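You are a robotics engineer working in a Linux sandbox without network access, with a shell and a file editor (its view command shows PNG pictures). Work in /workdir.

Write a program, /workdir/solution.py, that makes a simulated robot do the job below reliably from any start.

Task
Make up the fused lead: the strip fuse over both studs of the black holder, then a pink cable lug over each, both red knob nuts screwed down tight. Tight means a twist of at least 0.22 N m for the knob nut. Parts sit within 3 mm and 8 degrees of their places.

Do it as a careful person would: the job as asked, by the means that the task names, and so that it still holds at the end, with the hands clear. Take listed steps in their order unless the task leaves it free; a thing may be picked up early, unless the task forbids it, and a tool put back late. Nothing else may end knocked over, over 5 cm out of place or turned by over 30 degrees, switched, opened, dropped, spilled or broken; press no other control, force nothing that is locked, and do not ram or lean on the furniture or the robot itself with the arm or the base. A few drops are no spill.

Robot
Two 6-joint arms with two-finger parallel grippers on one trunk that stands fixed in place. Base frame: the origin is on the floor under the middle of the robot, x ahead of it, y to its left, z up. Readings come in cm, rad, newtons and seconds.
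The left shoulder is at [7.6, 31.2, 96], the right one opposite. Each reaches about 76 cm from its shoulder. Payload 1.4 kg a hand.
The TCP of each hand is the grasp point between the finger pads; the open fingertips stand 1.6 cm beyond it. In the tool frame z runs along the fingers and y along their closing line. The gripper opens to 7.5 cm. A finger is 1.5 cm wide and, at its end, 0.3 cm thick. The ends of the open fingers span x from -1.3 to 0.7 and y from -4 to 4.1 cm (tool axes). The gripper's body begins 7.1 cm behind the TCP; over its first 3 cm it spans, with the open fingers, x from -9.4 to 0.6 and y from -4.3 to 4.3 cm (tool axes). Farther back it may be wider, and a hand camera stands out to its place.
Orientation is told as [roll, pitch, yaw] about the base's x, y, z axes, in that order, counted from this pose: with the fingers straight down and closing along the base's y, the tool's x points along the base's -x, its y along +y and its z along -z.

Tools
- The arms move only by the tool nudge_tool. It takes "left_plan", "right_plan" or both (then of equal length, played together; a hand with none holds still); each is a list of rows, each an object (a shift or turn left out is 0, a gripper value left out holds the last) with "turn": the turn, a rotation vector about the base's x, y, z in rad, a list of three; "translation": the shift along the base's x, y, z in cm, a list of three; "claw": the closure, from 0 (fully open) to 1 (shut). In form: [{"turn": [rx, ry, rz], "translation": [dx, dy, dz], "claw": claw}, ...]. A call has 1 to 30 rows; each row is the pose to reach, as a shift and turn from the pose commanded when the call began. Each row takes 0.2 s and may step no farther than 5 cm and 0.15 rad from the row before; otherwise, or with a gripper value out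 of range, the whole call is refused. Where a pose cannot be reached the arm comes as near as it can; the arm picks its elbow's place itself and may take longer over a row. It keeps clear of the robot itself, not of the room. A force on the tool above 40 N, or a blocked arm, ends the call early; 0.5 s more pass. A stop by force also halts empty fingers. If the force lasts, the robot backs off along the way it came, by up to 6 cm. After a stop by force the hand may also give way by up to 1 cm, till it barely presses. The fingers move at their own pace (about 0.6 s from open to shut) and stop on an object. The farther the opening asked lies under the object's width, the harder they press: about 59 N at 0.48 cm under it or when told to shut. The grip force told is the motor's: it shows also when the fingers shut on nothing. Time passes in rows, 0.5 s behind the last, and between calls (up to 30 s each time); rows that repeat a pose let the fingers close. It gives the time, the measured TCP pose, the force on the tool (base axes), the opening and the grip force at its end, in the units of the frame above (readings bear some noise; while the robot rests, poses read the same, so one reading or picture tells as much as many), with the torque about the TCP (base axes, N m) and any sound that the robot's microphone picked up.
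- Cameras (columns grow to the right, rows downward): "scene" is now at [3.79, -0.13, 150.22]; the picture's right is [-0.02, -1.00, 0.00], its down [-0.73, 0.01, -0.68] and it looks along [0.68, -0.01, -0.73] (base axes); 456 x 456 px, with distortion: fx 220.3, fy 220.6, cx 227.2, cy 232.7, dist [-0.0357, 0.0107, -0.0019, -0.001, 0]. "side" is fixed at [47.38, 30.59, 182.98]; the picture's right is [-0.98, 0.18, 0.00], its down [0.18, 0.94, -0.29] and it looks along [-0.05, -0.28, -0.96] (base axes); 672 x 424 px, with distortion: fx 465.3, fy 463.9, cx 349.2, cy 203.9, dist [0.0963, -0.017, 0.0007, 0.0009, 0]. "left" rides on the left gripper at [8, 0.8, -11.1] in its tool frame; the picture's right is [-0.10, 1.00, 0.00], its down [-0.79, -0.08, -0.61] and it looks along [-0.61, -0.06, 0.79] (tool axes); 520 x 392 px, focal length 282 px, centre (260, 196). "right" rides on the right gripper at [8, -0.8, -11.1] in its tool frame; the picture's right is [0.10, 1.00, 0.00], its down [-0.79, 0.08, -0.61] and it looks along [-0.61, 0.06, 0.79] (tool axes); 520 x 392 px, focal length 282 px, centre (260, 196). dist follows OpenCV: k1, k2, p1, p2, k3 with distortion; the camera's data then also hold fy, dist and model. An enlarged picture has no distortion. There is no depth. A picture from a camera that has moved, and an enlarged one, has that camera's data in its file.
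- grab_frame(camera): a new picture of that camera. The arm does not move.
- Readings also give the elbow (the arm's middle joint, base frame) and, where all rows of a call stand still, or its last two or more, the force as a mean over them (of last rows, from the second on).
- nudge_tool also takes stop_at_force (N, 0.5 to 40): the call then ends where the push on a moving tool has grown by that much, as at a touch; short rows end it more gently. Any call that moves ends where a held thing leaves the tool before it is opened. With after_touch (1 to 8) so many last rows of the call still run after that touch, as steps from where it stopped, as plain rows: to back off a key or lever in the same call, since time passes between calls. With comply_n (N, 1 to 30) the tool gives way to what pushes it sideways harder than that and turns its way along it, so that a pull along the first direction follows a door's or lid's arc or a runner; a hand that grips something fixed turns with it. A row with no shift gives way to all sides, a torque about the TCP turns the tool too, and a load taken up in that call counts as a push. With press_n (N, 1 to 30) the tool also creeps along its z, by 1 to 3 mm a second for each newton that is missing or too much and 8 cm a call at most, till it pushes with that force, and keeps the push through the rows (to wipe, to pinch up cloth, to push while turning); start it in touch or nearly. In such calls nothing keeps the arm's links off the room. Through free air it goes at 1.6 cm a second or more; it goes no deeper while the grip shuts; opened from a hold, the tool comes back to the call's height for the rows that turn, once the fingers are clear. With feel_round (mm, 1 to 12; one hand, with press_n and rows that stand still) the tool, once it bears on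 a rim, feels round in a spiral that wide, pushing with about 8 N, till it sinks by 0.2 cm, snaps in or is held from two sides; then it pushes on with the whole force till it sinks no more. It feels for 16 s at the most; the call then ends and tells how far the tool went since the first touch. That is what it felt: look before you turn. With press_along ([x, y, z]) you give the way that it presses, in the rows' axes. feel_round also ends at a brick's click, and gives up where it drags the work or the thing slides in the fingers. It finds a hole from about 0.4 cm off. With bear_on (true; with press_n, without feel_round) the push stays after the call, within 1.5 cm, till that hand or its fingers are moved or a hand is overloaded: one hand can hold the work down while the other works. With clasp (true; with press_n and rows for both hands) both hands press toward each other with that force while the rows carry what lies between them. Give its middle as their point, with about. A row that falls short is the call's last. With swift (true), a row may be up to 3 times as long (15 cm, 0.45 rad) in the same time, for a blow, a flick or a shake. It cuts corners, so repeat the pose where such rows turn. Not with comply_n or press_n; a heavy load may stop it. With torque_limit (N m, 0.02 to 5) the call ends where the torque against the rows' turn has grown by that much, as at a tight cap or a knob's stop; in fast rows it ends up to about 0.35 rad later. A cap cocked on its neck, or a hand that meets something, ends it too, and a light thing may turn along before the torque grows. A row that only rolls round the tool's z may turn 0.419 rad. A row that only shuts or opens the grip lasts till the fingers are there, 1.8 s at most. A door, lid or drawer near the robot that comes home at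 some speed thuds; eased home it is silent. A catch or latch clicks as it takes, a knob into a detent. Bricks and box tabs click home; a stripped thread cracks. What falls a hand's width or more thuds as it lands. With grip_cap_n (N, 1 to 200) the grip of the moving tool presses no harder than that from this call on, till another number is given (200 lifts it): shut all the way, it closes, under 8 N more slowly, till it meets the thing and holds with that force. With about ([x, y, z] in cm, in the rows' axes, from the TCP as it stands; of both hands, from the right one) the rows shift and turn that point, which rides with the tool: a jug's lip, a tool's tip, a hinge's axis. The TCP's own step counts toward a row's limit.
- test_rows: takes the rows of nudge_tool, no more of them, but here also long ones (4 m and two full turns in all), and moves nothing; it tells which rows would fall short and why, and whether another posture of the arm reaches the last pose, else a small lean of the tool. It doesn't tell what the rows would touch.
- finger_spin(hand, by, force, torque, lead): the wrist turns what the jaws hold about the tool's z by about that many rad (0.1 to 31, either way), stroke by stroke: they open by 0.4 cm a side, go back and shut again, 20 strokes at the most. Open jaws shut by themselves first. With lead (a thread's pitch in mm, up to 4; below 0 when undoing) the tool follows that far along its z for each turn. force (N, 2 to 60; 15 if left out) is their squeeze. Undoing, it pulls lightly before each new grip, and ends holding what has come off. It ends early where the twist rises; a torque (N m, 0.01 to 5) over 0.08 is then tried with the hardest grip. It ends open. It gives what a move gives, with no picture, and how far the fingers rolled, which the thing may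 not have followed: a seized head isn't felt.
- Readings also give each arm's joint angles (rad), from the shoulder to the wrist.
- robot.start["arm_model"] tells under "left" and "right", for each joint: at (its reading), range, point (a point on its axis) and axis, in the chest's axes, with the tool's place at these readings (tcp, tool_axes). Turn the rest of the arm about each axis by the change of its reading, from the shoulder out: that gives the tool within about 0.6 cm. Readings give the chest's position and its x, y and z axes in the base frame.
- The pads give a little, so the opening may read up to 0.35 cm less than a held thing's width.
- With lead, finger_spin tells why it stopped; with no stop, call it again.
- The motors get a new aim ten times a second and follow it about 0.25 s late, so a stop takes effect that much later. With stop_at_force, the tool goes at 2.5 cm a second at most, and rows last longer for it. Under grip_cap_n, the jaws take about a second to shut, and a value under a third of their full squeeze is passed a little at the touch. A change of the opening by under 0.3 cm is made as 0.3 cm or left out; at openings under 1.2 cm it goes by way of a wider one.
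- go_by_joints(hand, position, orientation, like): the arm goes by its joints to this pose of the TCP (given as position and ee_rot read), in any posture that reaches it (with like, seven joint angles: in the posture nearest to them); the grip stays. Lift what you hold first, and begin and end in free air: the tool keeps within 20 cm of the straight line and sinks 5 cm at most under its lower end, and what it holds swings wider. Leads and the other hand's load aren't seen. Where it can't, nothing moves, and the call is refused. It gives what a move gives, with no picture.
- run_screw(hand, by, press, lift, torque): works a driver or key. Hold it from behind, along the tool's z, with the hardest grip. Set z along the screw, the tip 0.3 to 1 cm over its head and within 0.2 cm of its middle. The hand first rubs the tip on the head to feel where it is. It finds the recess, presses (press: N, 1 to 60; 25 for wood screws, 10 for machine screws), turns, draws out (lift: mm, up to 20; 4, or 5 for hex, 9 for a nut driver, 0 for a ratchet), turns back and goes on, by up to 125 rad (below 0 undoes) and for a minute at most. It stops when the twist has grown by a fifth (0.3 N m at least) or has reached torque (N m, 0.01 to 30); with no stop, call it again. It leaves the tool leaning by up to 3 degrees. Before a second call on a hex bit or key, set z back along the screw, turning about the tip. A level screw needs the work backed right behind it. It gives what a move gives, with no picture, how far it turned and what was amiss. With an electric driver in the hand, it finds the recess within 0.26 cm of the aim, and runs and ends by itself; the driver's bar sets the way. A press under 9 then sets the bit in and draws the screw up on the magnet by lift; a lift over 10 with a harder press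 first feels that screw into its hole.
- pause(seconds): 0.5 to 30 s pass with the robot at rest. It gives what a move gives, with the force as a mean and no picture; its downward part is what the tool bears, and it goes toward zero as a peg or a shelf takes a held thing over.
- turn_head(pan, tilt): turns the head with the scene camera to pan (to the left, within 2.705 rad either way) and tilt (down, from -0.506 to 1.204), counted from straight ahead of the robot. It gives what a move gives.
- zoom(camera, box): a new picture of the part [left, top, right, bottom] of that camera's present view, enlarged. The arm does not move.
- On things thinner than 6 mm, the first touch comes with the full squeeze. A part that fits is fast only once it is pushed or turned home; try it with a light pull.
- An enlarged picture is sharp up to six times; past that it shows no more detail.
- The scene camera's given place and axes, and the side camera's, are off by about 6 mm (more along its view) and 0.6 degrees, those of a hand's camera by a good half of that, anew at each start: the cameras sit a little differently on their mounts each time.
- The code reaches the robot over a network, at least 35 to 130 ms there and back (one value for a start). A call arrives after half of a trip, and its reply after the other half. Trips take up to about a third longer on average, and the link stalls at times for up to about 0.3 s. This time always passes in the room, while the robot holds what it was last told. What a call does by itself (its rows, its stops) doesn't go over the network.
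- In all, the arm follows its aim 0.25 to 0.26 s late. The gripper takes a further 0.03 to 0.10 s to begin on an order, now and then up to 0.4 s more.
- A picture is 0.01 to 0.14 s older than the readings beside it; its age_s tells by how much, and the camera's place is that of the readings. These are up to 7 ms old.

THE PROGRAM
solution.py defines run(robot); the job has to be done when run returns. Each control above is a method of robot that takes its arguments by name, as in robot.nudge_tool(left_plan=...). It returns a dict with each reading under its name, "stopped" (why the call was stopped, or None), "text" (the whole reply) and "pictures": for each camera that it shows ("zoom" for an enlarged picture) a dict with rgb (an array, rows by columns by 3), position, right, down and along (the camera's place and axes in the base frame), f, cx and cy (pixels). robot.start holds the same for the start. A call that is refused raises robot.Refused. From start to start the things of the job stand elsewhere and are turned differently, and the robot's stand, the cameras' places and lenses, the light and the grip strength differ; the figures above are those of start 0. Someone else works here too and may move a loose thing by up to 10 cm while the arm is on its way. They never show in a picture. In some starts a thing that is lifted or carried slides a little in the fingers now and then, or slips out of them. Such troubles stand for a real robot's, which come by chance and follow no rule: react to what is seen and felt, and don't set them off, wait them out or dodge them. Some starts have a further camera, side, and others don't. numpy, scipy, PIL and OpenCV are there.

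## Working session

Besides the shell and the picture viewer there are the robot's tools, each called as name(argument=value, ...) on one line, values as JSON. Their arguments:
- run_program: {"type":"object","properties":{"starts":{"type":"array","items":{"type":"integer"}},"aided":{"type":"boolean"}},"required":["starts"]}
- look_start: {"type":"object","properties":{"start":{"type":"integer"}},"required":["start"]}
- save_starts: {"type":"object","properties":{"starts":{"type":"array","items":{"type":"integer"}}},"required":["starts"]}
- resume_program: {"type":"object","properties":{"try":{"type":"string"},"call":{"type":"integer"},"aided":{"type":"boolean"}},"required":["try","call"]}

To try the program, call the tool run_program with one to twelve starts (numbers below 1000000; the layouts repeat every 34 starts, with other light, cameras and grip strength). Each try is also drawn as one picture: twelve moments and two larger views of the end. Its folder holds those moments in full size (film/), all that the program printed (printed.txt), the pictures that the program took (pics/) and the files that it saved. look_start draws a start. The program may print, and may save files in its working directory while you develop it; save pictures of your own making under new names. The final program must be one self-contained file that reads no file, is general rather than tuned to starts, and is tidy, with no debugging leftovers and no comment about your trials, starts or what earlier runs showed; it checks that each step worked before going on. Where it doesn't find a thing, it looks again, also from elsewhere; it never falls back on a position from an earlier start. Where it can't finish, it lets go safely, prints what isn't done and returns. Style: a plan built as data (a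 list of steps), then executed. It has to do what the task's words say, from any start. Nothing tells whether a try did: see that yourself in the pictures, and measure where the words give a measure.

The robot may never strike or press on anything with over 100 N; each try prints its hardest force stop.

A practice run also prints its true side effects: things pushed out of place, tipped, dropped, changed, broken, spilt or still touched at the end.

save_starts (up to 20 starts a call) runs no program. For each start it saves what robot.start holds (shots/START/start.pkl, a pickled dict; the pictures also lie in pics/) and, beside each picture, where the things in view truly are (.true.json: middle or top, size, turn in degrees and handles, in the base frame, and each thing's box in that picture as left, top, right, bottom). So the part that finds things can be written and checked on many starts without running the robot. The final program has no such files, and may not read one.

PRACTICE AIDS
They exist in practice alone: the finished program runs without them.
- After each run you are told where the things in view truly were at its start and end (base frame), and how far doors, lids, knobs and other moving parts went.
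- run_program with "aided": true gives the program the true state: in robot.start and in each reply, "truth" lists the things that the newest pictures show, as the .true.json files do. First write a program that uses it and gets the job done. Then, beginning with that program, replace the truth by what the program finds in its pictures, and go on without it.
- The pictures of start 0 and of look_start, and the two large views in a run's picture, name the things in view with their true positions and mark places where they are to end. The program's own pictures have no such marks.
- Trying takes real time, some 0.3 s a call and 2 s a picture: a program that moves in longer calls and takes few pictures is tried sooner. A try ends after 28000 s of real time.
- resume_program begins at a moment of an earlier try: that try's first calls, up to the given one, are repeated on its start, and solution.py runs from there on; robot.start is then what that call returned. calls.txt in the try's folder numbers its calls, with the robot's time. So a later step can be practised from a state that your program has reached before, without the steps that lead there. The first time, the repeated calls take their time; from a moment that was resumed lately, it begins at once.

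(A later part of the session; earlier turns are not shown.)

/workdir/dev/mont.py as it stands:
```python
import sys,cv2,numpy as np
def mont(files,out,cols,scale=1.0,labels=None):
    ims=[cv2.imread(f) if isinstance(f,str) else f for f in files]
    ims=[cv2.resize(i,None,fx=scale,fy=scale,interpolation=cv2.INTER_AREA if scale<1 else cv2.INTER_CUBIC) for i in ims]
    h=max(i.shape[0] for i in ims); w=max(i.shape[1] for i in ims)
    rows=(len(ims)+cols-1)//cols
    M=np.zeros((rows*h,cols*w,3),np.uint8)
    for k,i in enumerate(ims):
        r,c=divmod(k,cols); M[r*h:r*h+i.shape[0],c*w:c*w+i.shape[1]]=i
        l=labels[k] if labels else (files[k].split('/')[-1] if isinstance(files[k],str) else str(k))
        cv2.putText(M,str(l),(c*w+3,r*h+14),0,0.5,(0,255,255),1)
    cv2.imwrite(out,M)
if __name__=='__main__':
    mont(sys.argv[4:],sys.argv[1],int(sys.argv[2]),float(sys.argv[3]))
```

View /workdir/dev/m1.png

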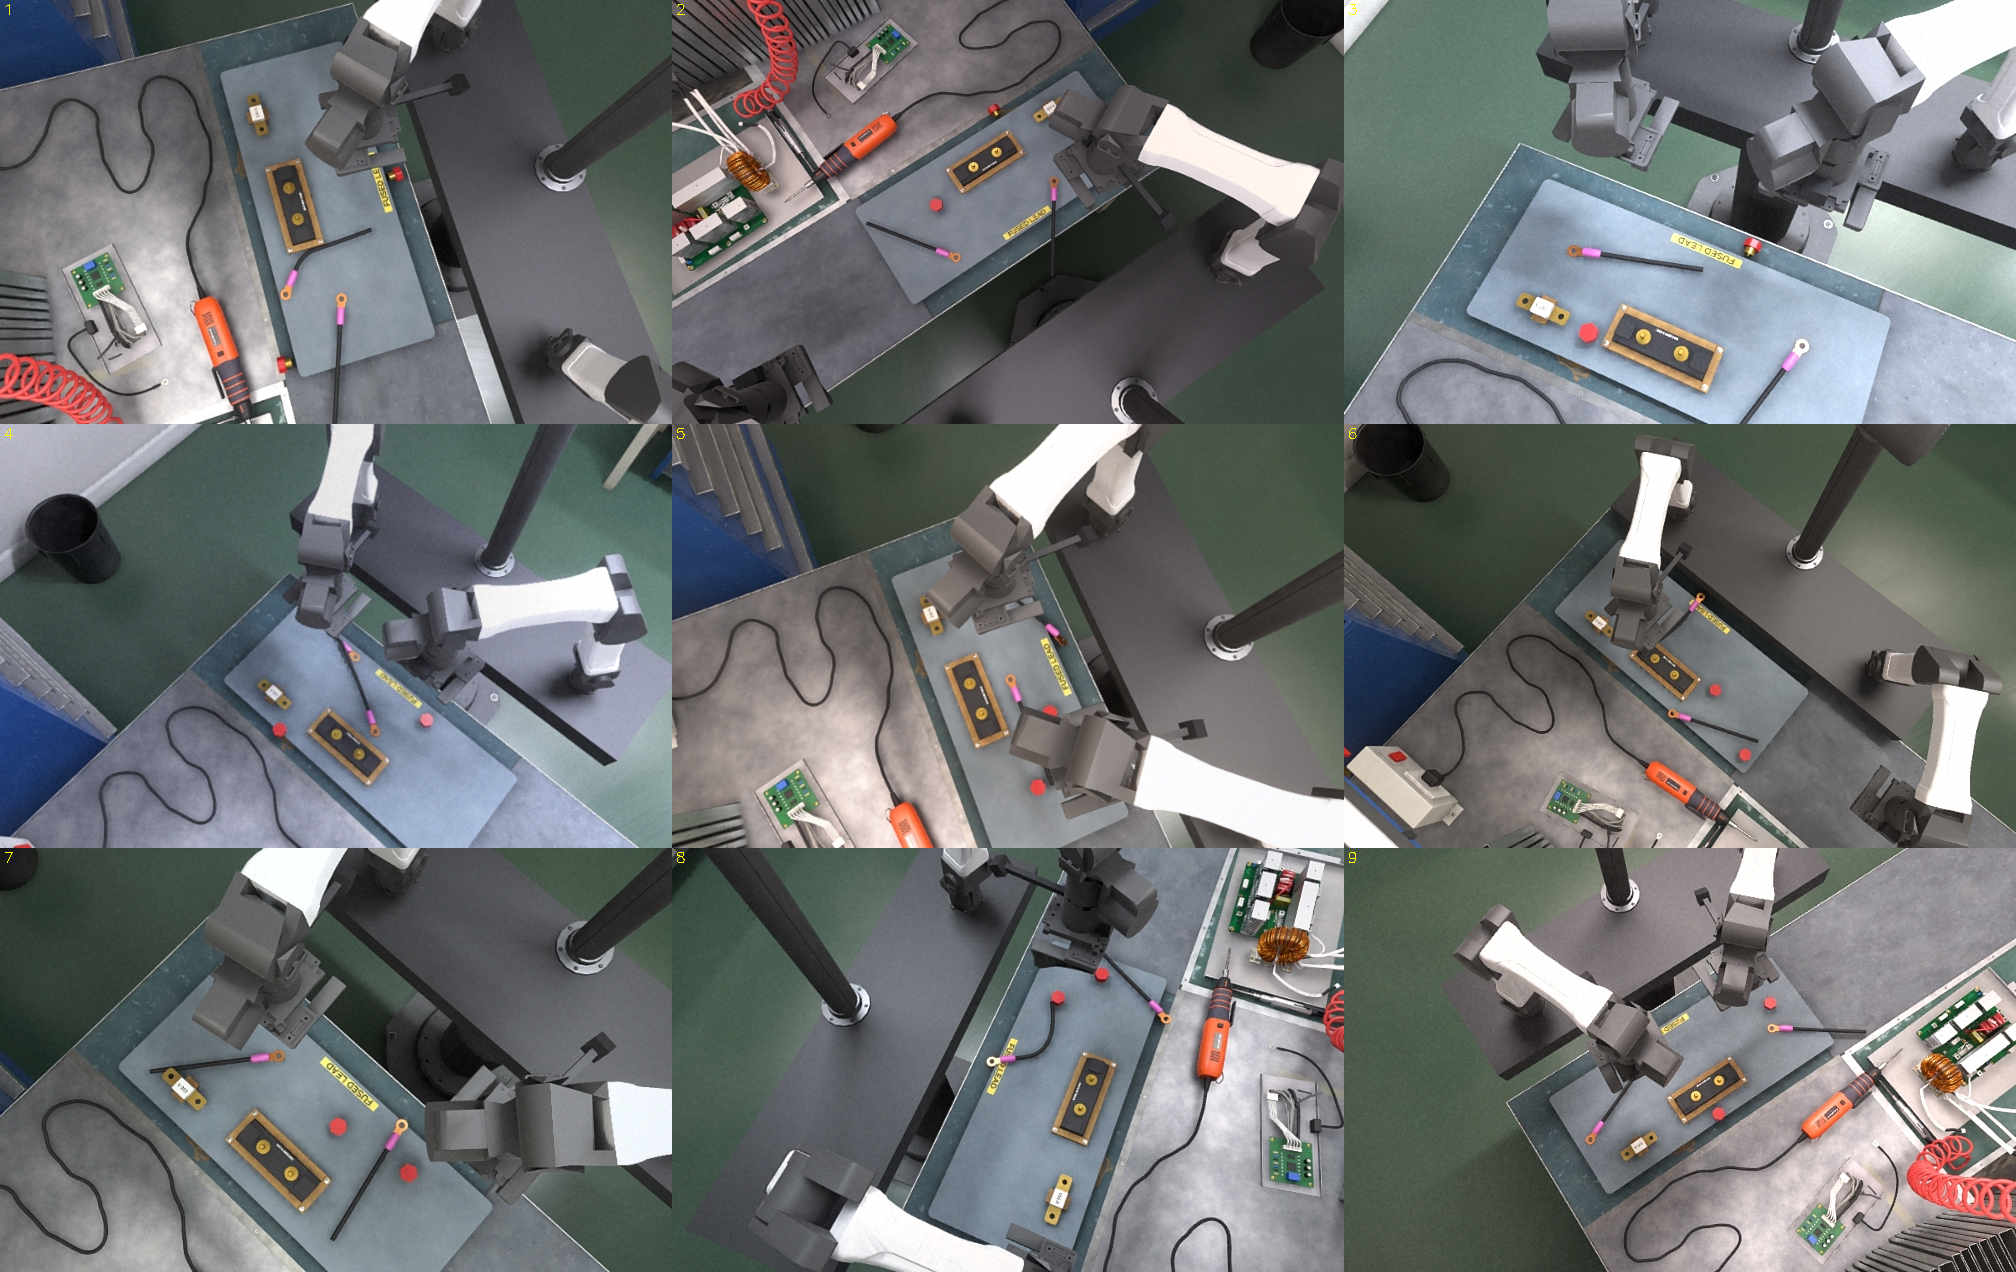

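View /workdir/dev/m2.png

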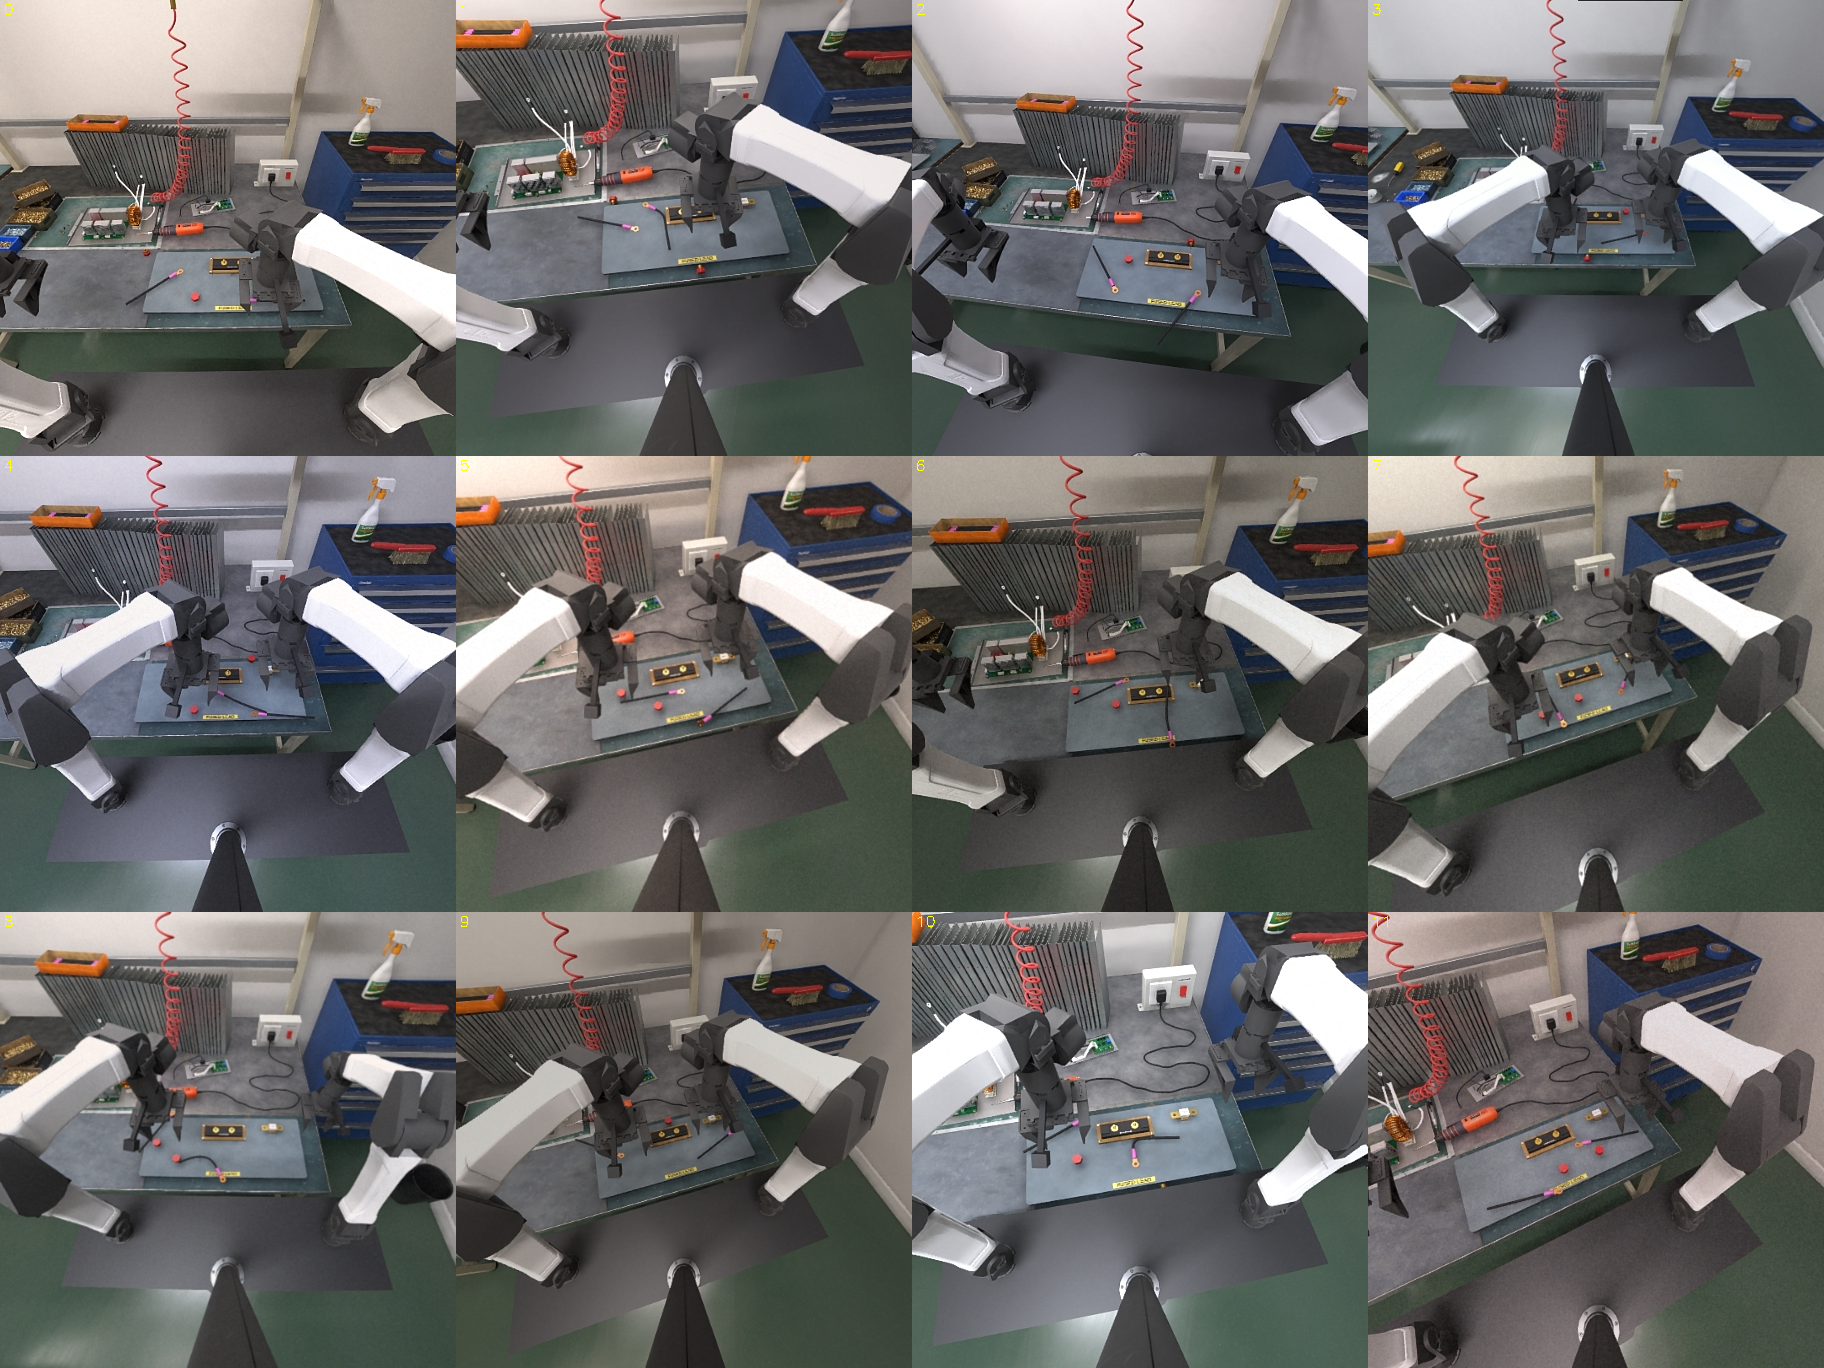

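```bash
cd /workdir && cat > dev/base.py <<'E'
import numpy as np, pickle, os, math
from scipy.spatial.transform import Rotation as Rot
R0=np.diag([-1.,1.,-1.])
def rpy2R(r): return Rot.from_euler('xyz',r).as_matrix()@R0
def R2rpy(R): return Rot.from_matrix(R@R0.T).as_euler('xyz')
def rv(v): return Rot.from_rotvec(v).as_matrix()
def vr(R): return Rot.from_matrix(R).as_rotvec()
def down(yaw,pitch=0,roll=0): return rv([0,0,yaw])@rv([0,pitch,0])@rv([roll,0,0])@R0
class Bot:
    def __init__(s,robot):
        s.r=robot; s.last=robot.start; s.log=[]
        s.cmd={h:s.pose(h) for h in('left','right')}
    def pose(s,h): return np.array(s.last[h+'_position'],float), rpy2R(s.last[h+'_ee_rot'])
    def call(s,name,**k):
        o=getattr(s.r,name)(**k)
        if 'left_position' in o: s.last=o
        s.log.append((name,k,o))
        return o
    def move(s,h,p,R=None,claw=None,step=3.0,astep=0.12,hold=0,**k):
        p0,Ra=s.cmd[h]; p=np.array(p,float); R=Ra if R is None else R
        w=vr(R@Ra.T); d=p-p0
        n=max(1,int(math.ceil(max(np.linalg.norm(d)/step,np.linalg.norm(w)/astep))))
        if n+hold>30:
            s.move(h,p0+d/2,rv(w/2)@Ra,claw,step,astep); return s.move(h,p,R,claw,step,astep,hold,**k)
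        rows=[]
        for i in list(range(1,n+1))+[n]*hold:
            r={'translation':(d*i/n).tolist(),'turn':(w*i/n).tolist()}
            if claw is not None: r['claw']=claw
            rows.append(r)
        o=s.call('nudge_tool',**{h+'_plan':rows},**k)
        s.cmd[h]=(p,R)
        pm,Rm=s.pose(h)
        print(f"{o['time']:.1f} {h} cmd {np.round(p,2)} err {np.round(pm-p,2)} rot {np.round(np.degrees(vr(Rm@R.T)),2)} F {o[h+'_force']} gap {o[h+'_finger_gap']} gf {o[h+'_gripper_force']} stop {o['stopped']} pics {list(o.get('pictures',{}))}")
        return o
    def save(s,name='log.pkl'):
        pickle.dump((s.r.start,s.log),open(name,'wb'))
def proj(c,P):
    d=np.asarray(P,float)-c['position']
    z=d@c['along']
    return np.stack([c['cx']+c['f']*(d@c['right'])/z, c['cy']+c.get('fy',c['f'])*(d@c['down'])/z],-1)
def zoom_at(b,cam,c,P,half):
    u,v=proj(c,P); h,w=c['rgb'].shape[:2]
    return b.call('zoom',camera=cam,box=[int(max(0,u-half)),int(max(0,v-half)),int(min(w,u+half)),int(min(h,v+half))])
E
cat > dev/e1.py <<'E'
def run(robot):
    b=Bot(robot)
    print(os.getcwd(), os.listdir('.'), [m for m in dir(robot) if not m.startswith('_')])
    print(robot.start.get('truth'))
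    o=b.move('right',[30,-40,105],down(0))
    print(o['text']); print(o.keys())
    o=b.call('grab_frame',camera='scene'); print(o['text']); print(o.keys())
    sc=o['pictures']['scene']
    o=zoom_at(b,'scene',sc,[47,0,80],110); print(o['text']); print({k:(v.shape if k=='rgb' else v) for k,v in o['pictures']['zoom'].items()})
    o=zoom_at(b,'scene',sc,[52.5,-3,80],38); print({k:(v.shape if k=='rgb' else v) for k,v in o['pictures']['zoom'].items()})
    for P,yaw in [([54.5,-22,85],0),([52.5,-3,87],0),([38.1,-7.9,84],0),([39,9.7,85],0)]:
        b.move('right',np.array(P)+[0,0,6],down(yaw))
        b.move('right',P,down(yaw),hold=2)
        o=b.call('grab_frame',camera='right'); c=o['pictures']['right']
        print(o.get('truth'))
        o=zoom_at(b,'right',c,np.array(P)+[0,0,-4],100); print({k:(v.shape if k=='rgb' else v) for k,v in o['pictures']['zoom'].items()})
        b.move('right',np.array(P)+[0,0,6],down(yaw))
    b.move('right',[30,-30,100],down(0))
    b.move('left',[56,31.5,92],down(0))
    b.move('left',[59,31.5,84],down(0),hold=2)
    o=b.call('grab_frame',camera='left'); c=o['pictures']['left']
    zoom_at(b,'left',c,[59.8,31.5,79],60)
    b.move('left',[50,31.5,95],down(0),claw=1)
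    o=b.call('grab_frame',camera='left')
    b.save()
E
cat dev/base.py dev/e1.py > solution.py
```

```text
(no output)
```

run_program(starts=[0], aided=true)

```text
start 0: the program ran to its end; ended at 31 s after 31 calls; force stops 0; side effects: none; picture: runs/003_start0/film.png
truly, at the start (base frame, cm): strip fuse middle [54.5, -22.0, 80.9], turned -90.0 degrees; crimped ring lug middle [38.1, -7.9, 80.0], turned -91.0 degrees; crimped ring lug middle [49.1, 17.7, 80.0], turned 128.0 degrees; knob nut middle [59.8, 31.5, 79.2], turned 141.0 degrees; knob nut middle [39.0, 9.7, 80.6], turned 112.0 degrees; short power cable middle [38.0, -18.9, 79.9]; fused lead pallet middle [47.0, -3.0, 79.1], turned -90.0 degrees; short power cable middle [42.3, 26.4, 79.9]; strip fuse holder middle [52.5, -3.0, 81.3], turned -90.0 degrees
truly, at the end (base frame, cm): strip fuse middle [54.5, -22.0, 80.9], turned -90.0 degrees; crimped ring lug middle [38.1, -7.9, 80.0], turned -91.0 degrees; crimped ring lug middle [49.1, 17.7, 80.0], turned 128.0 degrees; knob nut middle [59.8, 31.5, 79.2], turned 141.0 degrees; knob nut middle [39.0, 9.7, 80.6], turned 112.0 degrees; short power cable middle [42.3, 26.4, 79.9]; screwdriver bit middle [69.5, 32.9, 80.2], turned to -0.0 degrees (shut 0.0, open 360.0); short power cable middle [38.0, -18.9, 79.9]; torque ring middle [70.0, 28.8, 80.2], turned to -0.0 degrees (shut -60.0, open 60.0); direction switch middle [71.1, 19.1, 82.6], slid to 0.0 (shut 0.0, open 0.9); screwdriver trigger middle [73.1, 23.7, 80.2], turned to -0.0 degrees (shut 0.0, open 6.0); electric screwdriver middle [71.5, 18.8, 80.2], turned -83.0 degrees; air screwdriver bit middle [75.5, 30.1, 78.8], turned to -0.0 degrees (shut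 0.0, open 360.0); power board middle [74.8, 52.3, 82.2], turned -87.0 degrees; aluminium chassis plate middle [76.9, 50.5, 82.7], turned -87.0 degrees; fused lead pallet middle [47.0, -3.0, 79.1], turned -90.0 degrees
truly, parts that move: direction switch slides from 0 (shut) to 9 (open) mm: 0 at the start, 0 to 0 on the way, 0 at the end; screwdriver trigger turns from 0 (shut) to 6 (open) degrees: -0 at the start, -0 to -0 on the way, -0 at the end; screwdriver bit turns from 0 (shut) to 360 (open) degrees: -0 at the start, -0 to -0 on the way, -0 at the end; torque ring turns from -60 (shut) to 60 (open) degrees: -0 at the start, -0 to -0 on the way, -0 at the end; air screwdriver bit turns from 0 (shut) to 360 (open) degrees: -0 at the start, -0 to -0 on the way, -0 at the end
'centre': [54.5, -22.0, 80.9], 'size': [8.4, 2.3, 1.4], 'yaw': -90.0, 'tilt': 0, 'foot_top_z': [80.2, 81.6]}, {'name': 'crimped ring lug', 'centre': [38.1, -7.9, 80.0], 'size': [5.5, 2.0, 1.3], 'yaw': -91.0, 'tilt': 0, 'foot_top_z': [79.4, 80.7]}, {'name': 'crimped ring lug', 'centre': [49.1, 17.7, 80.0], 'size': [5.5, 2.0, 1.3], 'yaw': 128.0, 'tilt': 0, 'foot_top_z': [79.4, 80.7]}, {'name': 'knob nut', 'centre': [59.8, 31.5, 79.2], 'size': [2.9, 2.9, 2.4], 'yaw': 141.0, 'tilt': 180, 'foot_top_z': [78.0, 80.4]}, {'name': 'knob nut', 'centre': [39.0, 9.7, 80.6], 'size': [2.9, 2.9, 2.4], 'yaw': 112.0, 'tilt': 0, 'foot_top_z': [79.4, 81.8]}, {'name': 'fused lead pallet', 'centre': [47.0, -3.0, 79.1], 'size': [60.0, 25.0, 2.3], 'yaw': -90.0, 'tilt': 0, 'foot_top_z': [78.0, 80.3]}, {'name': 'strip fuse holder', 'centre': [52.5, -3.0, 81.3], 'size': [14.6, 4.4, 3.9], 'yaw': -90.0, 'tilt': 0, 'foot_top_z': [79.4, 83.3]}, {'name': 'short power cable', 'centre': [38.0, -18.9, 79.9], 'corners': [[37.8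, -27.2, 79.8], [38.1, -10.7, 80.0], [38.1, -10.7, 80.0], [37.8, -27.2, 79.8]], 'top_z': 80.0}, {'name': 'short power cable', 'centre': [42.3, 26.4, 79.9], 'corners': [[47.4, 19.9, 80.0], [37.2, 32.9, 79.7], [37.2, 32.9, 79.7], [47.4, 19.9, 80.0]], 'top_z': 80.0}, {'name': 'electric screwdriver', 'centre': [71.5, 18.8, 80.2], 'size': [24.0, 5.0, 4.4], 'yaw': -83.0, 'tilt': 0, 'foot_top_z': [78.0, 82.4]}, {'name': 'direction switch', 'centre': [71.1, 19.1, 82.6], 'handles': [[71.1, 19.1, 82.9]], 'moves': 'slides', 'axis': [0.12, -0.99, 0.0], 'now': 0.0, 'shut_open': [0.0, 0.9]}]
{'position': array([25.78, -1.18, 95.86]), 'right': array([-0.1073,  0.9939,  0.0231]), 'down': array([0.7764, 0.0693, 0.6265]), 'along': array([ 0.6211,  0.0851, -0.7791]), 'f': 553.2, 'cx': 18.9, 'cy': 150.9, 'age_s': 0.025, 'rgb': (392, 520, 3)}
20.8 right cmd [39.   9.7 91. ] err [-4.83 -9.66 -2.55] rot [ 0.8  -0.4   0.58] F [0.6, 0.7, -1.1] gap 7.5 gf 0.0 stop None pics []
24.2 right cmd [ 30. -30. 100.] err [-5.05 -9.9  -1.34] rot [-0.42 -0.91 -1.89] F [-2.4, 0.8, -2.7] gap 7.5 gf 0.0 stop None pics []
26.9 left cmd [56.  31.5 92. ] err [-7.74  4.44  2.55] rot [ 0.17 -1.49 -0.51] F [-8.2, -1.1, -2.9] gap 7.5 gf 0.1 stop None pics []
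28.5 left cmd [59.  31.5 84. ] err [-7.99  4.47  3.18] rot [ 0.23 -0.92 -0.11] F [-2.3, 1.1, 1.0] gap 7.5 gf 0.1 stop None pics []
30.4 left cmd [50.  31.5 95. ] err [-7.    3.91  1.69] rot [ 0.23 -1.09  0.4 ] F [5.8, 0.3, 3.1] gap 0.0 gf 29.5 stop None pics []
```

```bash
cd /workdir && ls runs/003_start0 runs/003_start0/pics; cut -c1-700 runs/003_start0/printed.txt | grep -v "^\[{'name"; cat runs/003_start0/calls.txt | cut -c1-200
```

```text
runs/003_start0:
calls.txt
film
film.png
log.pkl
pics
printed.txt
solution.py

runs/003_start0/pics:
000_left.json
000_left.png
000_right.json
000_right.png
000_scene.json
000_scene.png
000_side.json
000_side.png
002_scene.json
002_scene.png
003_zoom.json
003_zoom.png
004_zoom.json
004_zoom.png
007_right.json
007_right.png
008_zoom.json
008_zoom.png
013_right.json
013_right.png
014_zoom.json
014_zoom.png
019_right.json
019_right.png
020_zoom.json
020_zoom.png
025_right.json
025_right.png
026_zoom.json
026_zoom.png
032_left.json
032_left.png
033_zoom.json
033_zoom.png
035_left.json
035_left.png
/workdir/runs/003_start0 ['.link', 'solution.py', 'printed.txt', 'pics'] ['Refused', 'start']
2.0 right cmd [ 30. -40. 105.] err [-1.67 11.79 -1.97] rot [ 0.12  0.4  -1.2 ] F [1.4, 0.4, -0.6] gap 7.5 gf 0.0 stop None pics []
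time: 2.0
left_position: [25.27, 47.86, 101.14]
left_ee_rot: [0.009, 0.002, 0.009]
left_force: [0.9, -0.2, 0.7]
left_wrist_torque: [0.0, -0.01, 0.02]
left_finger_gap: 7.5
left_gripper_force: 0.1
left_joint angles: [-0.644, 0.096, 0.0, 1.6, 1.442, 1.58, -0.635]
left_elbow: [9.6, 32.7, 122.31]
right_position: [28.33, -28.21, 103.03]
right_ee_rot: [0.002, 0.007, -0.021]
right_force: [1.4, 0.4, -0.6]
right_wrist_torque: [0.02, -0.04, -0.02]
right_finger_gap: 7.5
right_gripper_force: 0.0
right_joint angles: [0.063, 0.005, 0.0, 1.621, 1.52, 1.567, 0.082]
right_elbow: [8.09, -29.88, 122.41]
right hand out of reach, approached as far as the arm can: row 7 (row 7: joint 4 at its end (1 is at the shoulder); short by 1.0 cm and 0.0 rad)
right joints allow a turn about the tool's z of: [1.222, -1.396]
chest position: [0.02, -0.0, 95.99]
chest axes: [[1.0, 0.0, 0.0], [0.0, 1.0, 0.0], [0.0, 0.0, 1.0]]
head pan, tilt: [-0.016, 0.817]
dict_keys(['stopped', 'text', 'time', 'left_position', 'left_ee_rot', 'left_force', 'left_wrist_torque', 'left_finger_gap', 'left_gripper_force', 'left_joint angles', 'left_elbow', 'right_position', 'right_ee_rot', 'right_force', 'right_wrist_torque', 'right_finger_gap', 'right_gripper_force', 'right_joint angles', 'right_elbow', 'right hand out of reach, approached as far as the arm can', "right joints allow a turn about the tool's z of", 'chest position', 'chest axes', 'head pan, tilt', 'truth', 'pictures'])
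taken
dict_keys(['stopped', 'text', 'taken', 'truth', 'pictures'])
2.02 times; it has an f, cx and cy of its own
{'position': array([ 3.7900e+00, -1.3000e-01,  1.5022e+02]), 'right': array([-0.0156, -0.9999,  0.    ]), 'down': array([-0.7289,  0.0114, -0.6846]), 'along': array([ 0.6845, -0.0107, -0.7289]), 'f': 445.8, 'cx': 231.9, 'cy': 134.6, 'age_s': 0.032, 'rgb': (456, 456, 3)}
{'position': array([ 3.7900e+00, -1.3000e-01,  1.5022e+02]), 'right': array([-0.0156, -0.9999,  0.    ]), 'down': array([-0.7289,  0.0114, -0.6846]), 'along': array([ 0.6845, -0.0107, -0.7289]), 'f': 1313.8, 'cx': 198.9, 'cy': 33.9, 'age_s': 0.049, 'rgb': (456, 456, 3)}
5.4 right cmd [ 54.5 -22.   91. ] err [-6.61  8.01  1.66] rot [ 0.98 -1.89  0.59] F [-6.5, -2.3, -1.4] gap 7.5 gf 0.1 stop None pics []
6.8 right cmd [ 54.5 -22.   85. ] err [-6.7   8.02  2.02] rot [ 0.81 -1.31  0.41] F [1.2, 0.1, 2.1] gap 7.5 gf 0.1 stop None pics []
{'position': array([ 39.49, -14.95,  97.88]), 'right': array([-0.1058,  0.9943,  0.0124]), 'down': array([0.7726, 0.0743, 0.6305]), 'along': array([ 0.626 ,  0.0763, -0.7761]), 'f': 553.2, 'cx': 483.4, 'cy': 186.2, 'age_s': 0.051, 'rgb': (392, 520, 3)}
8.1 right cmd [ 54.5 -22.   91. ] err [-5.62  8.35  1.71] rot [ 1.85 -4.29  0.47] F [-5.4, -2.8, -1.0] gap 7.5 gf 0.0 stop None pics []
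8.9 right cmd [52.5 -3.  93. ] err [ -4.93 -10.08  -0.41] rot [ 0.93 -1.43  0.81] F [-9.3, -3.2, -2.7] gap 7.5 gf 0.1 stop None pics []
10.4 right cmd [52.5 -3.  87. ] err [ -4.98 -10.02  -0.47] rot [ 0.69 -0.97  0.52] F [3.0, 1.4, 1.6] gap 7.5 gf 0.1 stop None pics []
{'position': array([ 39.27, -14.  ,  97.43]), 'right': array([-0.1057,  0.9943,  0.0118]), 'down': array([0.7759, 0.0751, 0.6264]), 'along': array([ 0.622 ,  0.0754, -0.7794]), 'f': 553.2, 'cx': 10.4, 'cy': 141.1, 'age_s': 0.03, 'rgb': (392, 520, 3)}
11.7 right cmd [52.5 -3.  93. ] err [-3.97 -9.68 -0.98] rot [ 1.73 -3.72  0.46] F [-2.7, -1.2, -1.1] gap 7.5 gf 0.0 stop None pics []
13.5 right cmd [38.1 -7.9 90. ] err [ -5.34 -10.27  -1.07] rot [-0.23  1.49  0.29] F [3.6, 1.8, 0.0] gap 7.5 gf 0.0 stop None pics []
14.9 right cmd [38.1 -7.9 84. ] err [-4.78 -9.97 -0.27] rot [ 0.92 -1.37  0.3 ] F [0.2, -0.1, 2.1] gap 7.5 gf 0.0 stop None pics []
{'position': array([ 25.  , -18.85,  94.57]), 'right': array([-0.1032,  0.9946,  0.0139]), 'down': array([0.772 , 0.0714, 0.6315]), 'along': array([ 0.6271,  0.0759, -0.7753]), 'f': 553.2, 'cx': 10.4, 'cy': 150.9, 'age_s': 0.054, 'rgb': (392, 520, 3)}
16.3 right cmd [38.1 -7.9 90. ] err [-4.58 -9.89 -1.9 ] rot [ 1.03 -1.49  0.3 ] F [-0.1, 0.4, -1.2] gap 7.5 gf 0.0 stop None pics []
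18.1 right cmd [39.   9.7 91. ] err [-4.92 -9.95 -0.66] rot [ 2.2  -1.75  1.35] F [-3.5, -4.4, -2.5] gap 7.5 gf 0.0 stop None pics []
19.5 right cmd [39.   9.7 85. ] err [-4.99 -9.77 -0.04] rot [ 1.44 -1.02  0.64] F [0.7, 0.5, 1.7] gap 7.5 gf 0.1 stop None pics []
{'position': array([25.78, -1.18, 95.86]), 'right': array([-0.1073,  0.9939,  0.0231]), 'down': array([0.7764, 0.0693, 0.6265]), 'along': array([ 0.6211,  0.0851, -0.7791]), 'f': 553.2, 'cx': 18.9, 'cy': 150.9, 'age_s': 0.025, 'rgb': (392, 520, 3)}
20.8 right cmd [39.   9.7 91. ] err [-4.83 -9.66 -2.55] rot [ 0.8  -0.4   0.58] F [0.6, 0.7, -1.1] gap 7.5 gf 0.0 stop None pics []
24.2 right cmd [ 30. -30. 100.] err [-5.05 -9.9  -1.34] rot [-0.42 -0.91 -1.89] F [-2.4, 0.8, -2.7] gap 7.5 gf 0.0 stop None pics []
26.9 left cmd [56.  31.5 92. ] err [-7.74  4.44  2.55] rot [ 0.17 -1.49 -0.51] F [-8.2, -1.1, -2.9] gap 7.5 gf 0.1 stop None pics []
28.5 left cmd [59.  31.5 84. ] err [-7.99  4.47  3.18] rot [ 0.23 -0.92 -0.11] F [-2.3, 1.1, 1.0] gap 7.5 gf 0.1 stop None pics []
30.4 left cmd [50.  31.5 95. ] err [-7.    3.91  1.69] rot [ 0.23 -1.09  0.4 ] F [5.8, 0.3, 3.1] gap 0.0 gf 29.5 stop None pics []
1 2.0 s nudge_tool
2 2.1 s grab_frame
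3 2.3 s zoom
4 2.4 s zoom
5 5.4 s nudge_tool
6 6.8 s nudge_tool
7 7.0 s grab_frame
8 7.1 s zoom
9 8.1 s nudge_tool
10 8.9 s nudge_tool
11 10.4 s nudge_tool
12 10.5 s grab_frame
13 10.7 s zoom
14 11.7 s nudge_tool
15 13.5 s nudge_tool
16 14.9 s nudge_tool
17 15.1 s grab_frame
18 15.2 s zoom
19 16.3 s nudge_tool
20 18.1 s nudge_tool
21 19.5 s nudge_tool
22 19.7 s grab_frame
23 19.8 s zoom
24 20.8 s nudge_tool
25 24.2 s nudge_tool
26 26.9 s nudge_tool
27 28.5 s nudge_tool
28 28.6 s grab_frame
29 28.8 s zoom
30 30.4 s nudge_tool
31 30.5 s grab_frame
```

```bash
cd /workdir/dev && python3 mont.py m1.png 3 1.0 ../runs/003_start0/pics/{003_zoom,004_zoom,007_right,008_zoom,013_right,014_zoom,025_right,032_left,035_left}.png; cat ../runs/003_start0/printed.txt | grep -n -i -E "reach|joint" | head -20; python3 -c "
import pickle
st,log=pickle.load(open('../runs/003_start0/log.pkl','rb'))
for n,k,o in log:
    if n=='nudge_tool':
        print([l for l in o['text'].split('\n') if 'reach' in l or 'allow' in l], o['right_joint angles'],o['left_joint angles'])
"
```

```text
11:left_joint angles: [-0.644, 0.096, 0.0, 1.6, 1.442, 1.58, -0.635]
19:right_joint angles: [0.063, 0.005, 0.0, 1.621, 1.52, 1.567, 0.082]
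21:right hand out of reach, approached as far as the arm can: row 7 (row 7: joint 4 at its end (1 is at the shoulder); short by 1.0 cm and 0.0 rad)
22:right joints allow a turn about the tool's z of: [1.222, -1.396]
26:dict_keys(['stopped', 'text', 'time', 'left_position', 'left_ee_rot', 'left_force', 'left_wrist_torque', 'left_finger_gap', 'left_gripper_force', 'left_joint angles', 'left_elbow', 'right_position', 'right_ee_rot', 'right_force', 'right_wrist_torque', 'right_finger_gap', 'right_gripper_force', 'right_joint angles', 'right_elbow', 'right hand out of reach, approached as far as the arm can', "right joints allow a turn about the tool's z of", 'chest position', 'chest axes', 'head pan, tilt', 'truth', 'pictures'])
['right hand out of reach, approached as far as the arm can: row 7 (row 7: joint 4 at its end (1 is at the shoulder); short by 1.0 cm and 0.0 rad)', "right joints allow a turn about the tool's z of: [1.222, -1.396]"] [0.063, 0.005, 0.0, 1.621, 1.52, 1.567, 0.082] [-0.644, 0.096, 0.0, 1.6, 1.442, 1.58, -0.635]
['right hand out of reach, approached as far as the arm can: row 10 (row 10: joint 4 at its end (1 is at the shoulder); short by 1.1 cm and 0.0 rad)', "right joints allow a turn about the tool's z of: [1.745, -2.443]"] [0.332, 0.951, 0.0, 0.641, 1.513, 1.564, 0.321] [-0.644, 0.096, 0.0, 1.6, 1.442, 1.58, -0.635]
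["right joints allow a turn about the tool's z of: [1.745, -2.443]"] [0.332, 0.925, 0.0, 0.915, 1.276, 1.564, 0.325] [-0.644, 0.096, 0.0, 1.6, 1.442, 1.58, -0.635]
["right joints allow a turn about the tool's z of: [1.745, -0.175]"] [0.332, 0.953, 0.0, 0.63, 1.477, 1.564, 0.325] [-0.644, 0.096, 0.0, 1.6, 1.442, 1.58, -0.635]
['right hand out of reach, approached as far as the arm can: row 1 (row 1: joint 4 at its end (1 is at the shoulder); short by 1.9 cm and 0.0 rad)', "right joints allow a turn about the tool's z of: [1.745, -2.443]"] [0.353, 0.97, 0.0, 0.609, 1.534, 1.564, 0.339] [-0.644, 0.096, 0.0, 1.6, 1.442, 1.58, -0.635]
["right joints allow a turn about the tool's z of: [1.745, -2.443]"] [0.353, 0.937, 0.0, 0.913, 1.271, 1.564, 0.344] [-0.644, 0.096, 0.0, 1.6, 1.442, 1.58, -0.635]
["right joints allow a turn about the tool's z of: [1.745, -2.443]"] [0.353, 0.963, 0.0, 0.641, 1.468, 1.564, 0.344] [-0.644, 0.096, 0.0, 1.6, 1.442, 1.58, -0.635]
["right joints allow a turn about the tool's z of: [1.745, -2.443]"] [0.361, 0.312, 0.0, 1.833, 1.023, 1.564, 0.354] [-0.644, 0.096, 0.0, 1.6, 1.442, 1.58, -0.635]
["right joints allow a turn about the tool's z of: [1.745, -2.443]"] [0.363, 0.37, 0.0, 1.97, 0.771, 1.564, 0.358] [-0.644, 0.096, 0.0, 1.6, 1.442, 1.58, -0.635]
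["right joints allow a turn about the tool's z of: [1.745, -2.443]"] [0.363, 0.302, 0.0, 1.873, 0.935, 1.564, 0.358] [-0.644, 0.096, 0.0, 1.6, 1.442, 1.58, -0.635]
["right joints allow a turn about the tool's z of: [1.222, -2.967]"] [0.74, 0.644, 0.0, 1.272, 1.176, 1.562, 0.717] [-0.644, 0.096, 0.0, 1.6, 1.442, 1.58, -0.635]
["right joints allow a turn about the tool's z of: [1.222, -2.967]"] [0.744, 0.71, 0.0, 1.381, 1.023, 1.564, 0.735] [-0.644, 0.096, 0.0, 1.6, 1.442, 1.58, -0.635]
["right joints allow a turn about the tool's z of: [1.222, -2.967]"] [0.744, 0.702, 0.0, 1.257, 1.171, 1.564, 0.733] [-0.644, 0.096, 0.0, 1.6, 1.442, 1.58, -0.635]
["right joints allow a turn about the tool's z of: [2.618, -1.745]"] [-0.405, -0.084, 0.0, 1.878, 1.332, 1.573, -0.372] [-0.644, 0.096, 0.0, 1.6, 1.442, 1.58, -0.635]
['left hand out of reach, approached as far as the arm can: row 10 (row 10: joint 4 at its end (1 is at the shoulder); short by 0.9 cm and 0.0 rad)', "left joints allow a turn about the tool's z of: [1.92, -2.269]"] [-0.41, -0.084, 0.0, 1.876, 1.342, 1.569, -0.408] [-0.126, 0.841, 0.0, 0.766, 1.508, 1.571, -0.134]
["left joints allow a turn about the tool's z of: [1.92, -2.269]"] [-0.41, -0.084, 0.0, 1.876, 1.342, 1.569, -0.408] [-0.12, 1.0, 0.0, 0.771, 1.354, 1.573, -0.12]
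["left joints allow a turn about the tool's z of: [1.92, -2.269]"] [-0.41, -0.084, 0.0, 1.876, 1.342, 1.569, -0.408] [-0.131, 0.567, 0.0, 1.143, 1.412, 1.573, -0.124]
```

View /workdir/dev/m1.png

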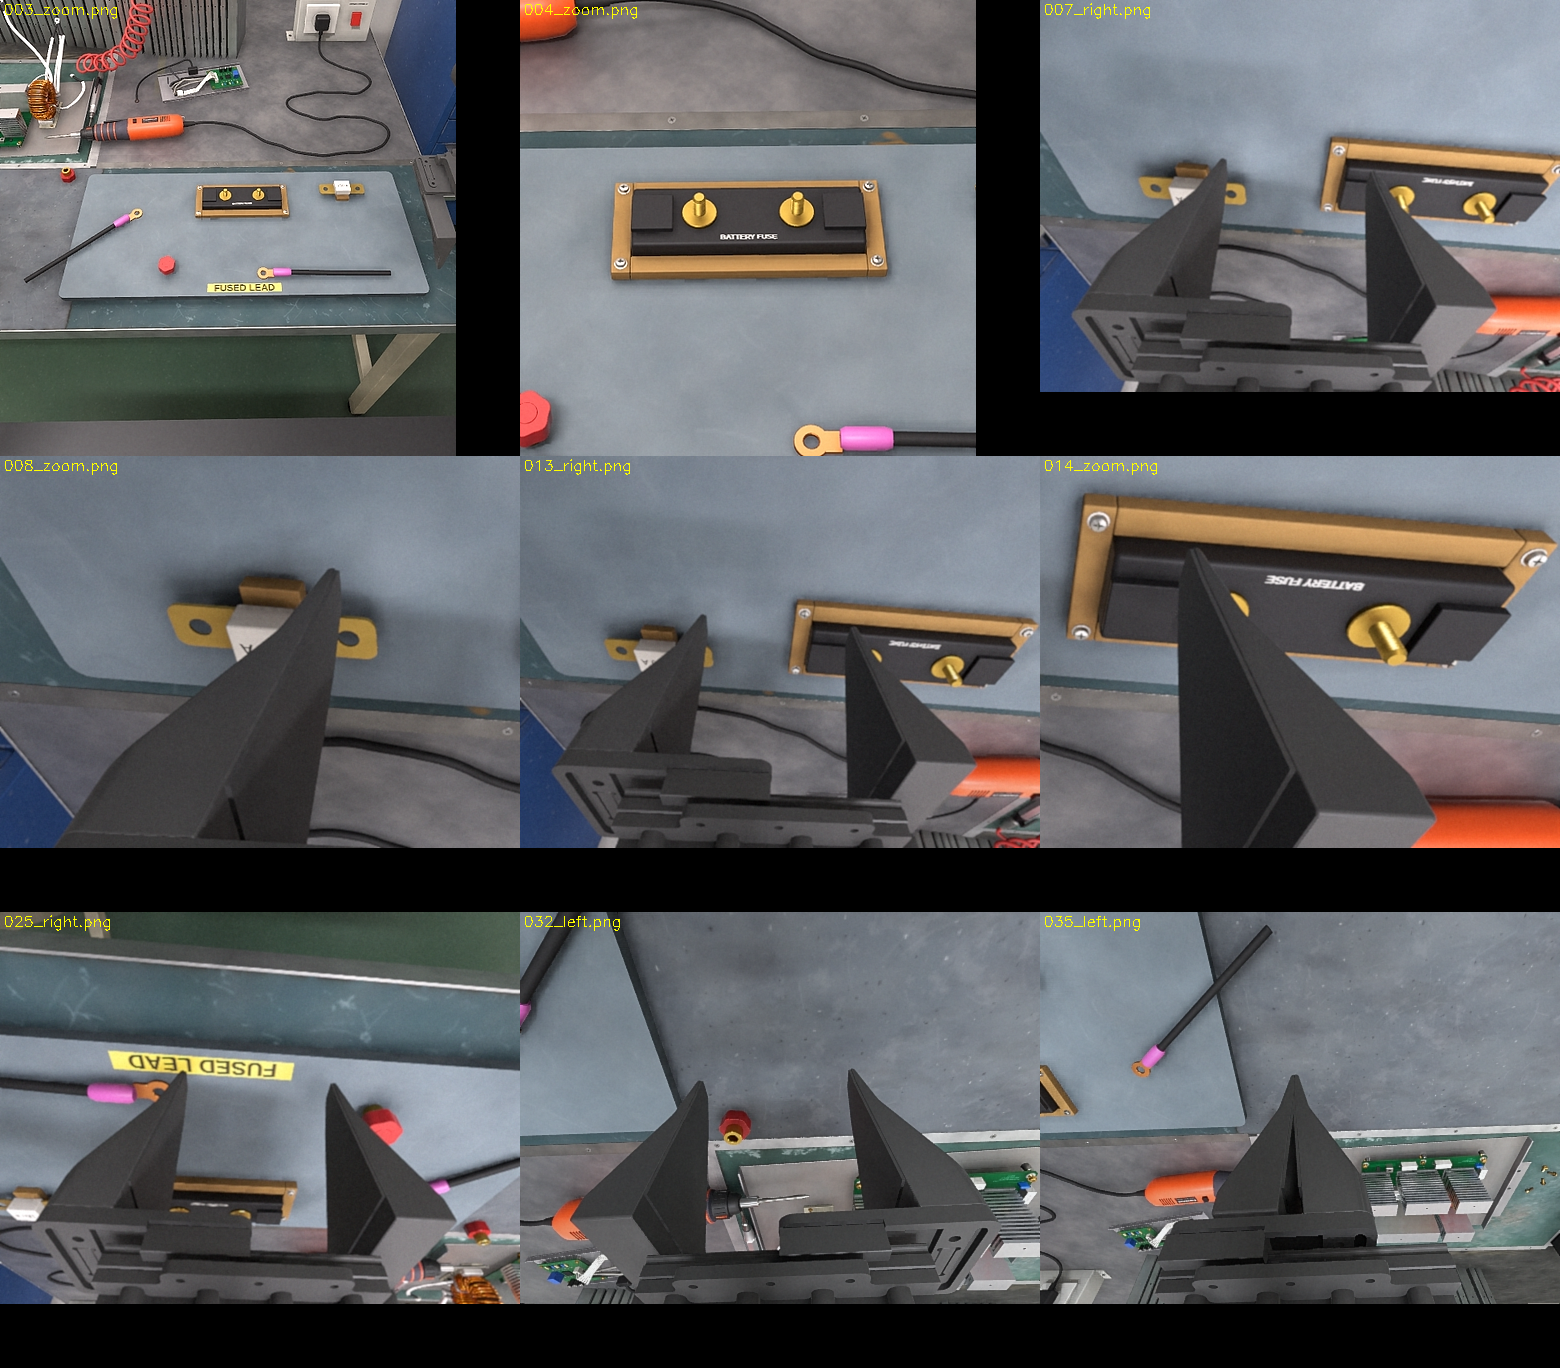

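```bash
cd /workdir/dev && cat > kin0.py <<'E'
import pickle,numpy as np
from base import *
np.set_printoptions(precision=3,suppress=True,linewidth=160)
for s in [0,1,8,20]:
    d=pickle.load(open(f'../shots/{s}/start.pkl','rb'))
    for h in ('left','right'):
        m=d['arm_model'][h]
        at=np.array(m['at']);P=np.array(m['point']);A=np.array(m['axis'])
        # bring to the zero config
        q=np.array([0,0,0,np.pi/2,np.pi/2,np.pi/2,0])
        P=P.copy();A=A.copy();tcp=np.array(m['tcp']);R=np.array(m['tool_axes']).T
        for j in range(7):
            if j==2: continue
            Rj=rv(A[j]*(q[j]-at[j]))
            for k in range(j+1,7):
                P[k]=P[j]+Rj@(P[k]-P[j]);A[k]=Rj@A[k]
            tcp=P[j]+Rj@(tcp-P[j]);R=Rj@R
        print(s,h,P.ravel(),tcp,R.ravel())
        if s==0: print(A)
E
python3 kin0.py
```

```text
0 left [ 6.    30.    -4.09   8.    30.     0.     8.    30.     0.     8.    29.991 26.403 32.495 29.995 32.403 36.453 29.998 25.002 32.503 30.001 21.473] [28.107 29.993  8.372] [-1.  0.  0.  0.  1.  0. -0.  0. -1.]
[[ 0.  0. -1.]
 [ 0.  1.  0.]
 [ 0.  0.  0.]
 [ 0.  1.  0.]
 [ 0.  1. -0.]
 [ 1. -0.  0.]
 [-0. -0.  1.]]
0 right [  6.    -30.     -4.09    8.002 -29.999   0.      8.002 -29.999   0.      7.998 -29.996  26.4    32.497 -29.999  32.401  36.448 -29.998  24.999  32.498
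 -30.003  21.47 ] [ 28.101 -30.      8.372] [-1.  0.  0. -0.  1. -0. -0.  0. -1.]
[[ 0.  0.  1.]
 [ 0.  1.  0.]
 [ 0.  0.  0.]
 [ 0.  1.  0.]
 [ 0.  1.  0.]
 [-1.  0. -0.]
 [ 0. -0. -1.]]
1 left [ 6.    30.    -4.09   8.    29.999 -0.     8.    29.999 -0.     8.002 29.993 26.404 32.497 29.995 32.398 36.452 30.002 25.    32.499 30.002 21.468] [28.103 30.005  8.365] [-1.  0. -0.  0.  1.  0.  0.  0. -1.]
1 right [  6.    -30.     -4.09    8.    -30.001  -0.      8.    -30.001  -0.      8.    -30.002  26.404  32.506 -29.999  32.401  36.446 -30.005  25.001  32.497
 -30.     21.471] [ 28.094 -29.994   8.371] [-1.  0. -0.  0.  1.  0.  0.  0. -1.]
8 left [ 6.    30.    -4.09   8.004 29.996  0.     8.004 29.996  0.     7.996 30.    26.397 32.501 30.005 32.401 36.444 30.005 24.998 32.498 30.002 21.471] [28.098 29.999  8.37 ] [-1. -0.  0. -0.  1.  0. -0.  0. -1.]
8 right [  6.    -30.     -4.09    8.    -29.999   0.      8.    -29.999   0.      7.999 -29.997  26.404  32.501 -29.996  32.404  36.448 -29.994  25.001  32.496
 -30.004  21.474] [ 28.098 -30.      8.369] [-1. -0.  0. -0.  1.  0. -0.  0. -1.]
20 left [ 6.    30.    -4.09   7.999 30.001  0.     7.999 30.001  0.     7.997 30.    26.401 32.502 29.999 32.393 36.45  30.002 24.998 32.505 29.998 21.463] [28.103 30.004  8.37 ] [-1. -0. -0.  0.  1. -0.  0. -0. -1.]
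20 right [  6.    -30.     -4.09    7.995 -29.998   0.      7.995 -29.998   0.      7.997 -29.999  26.404  32.502 -30.     32.399  36.449 -29.998  24.998  32.499
 -30.004  21.469] [ 28.095 -29.998   8.369] [-1.  0. -0.  0.  1. -0.  0. -0. -1.]
```

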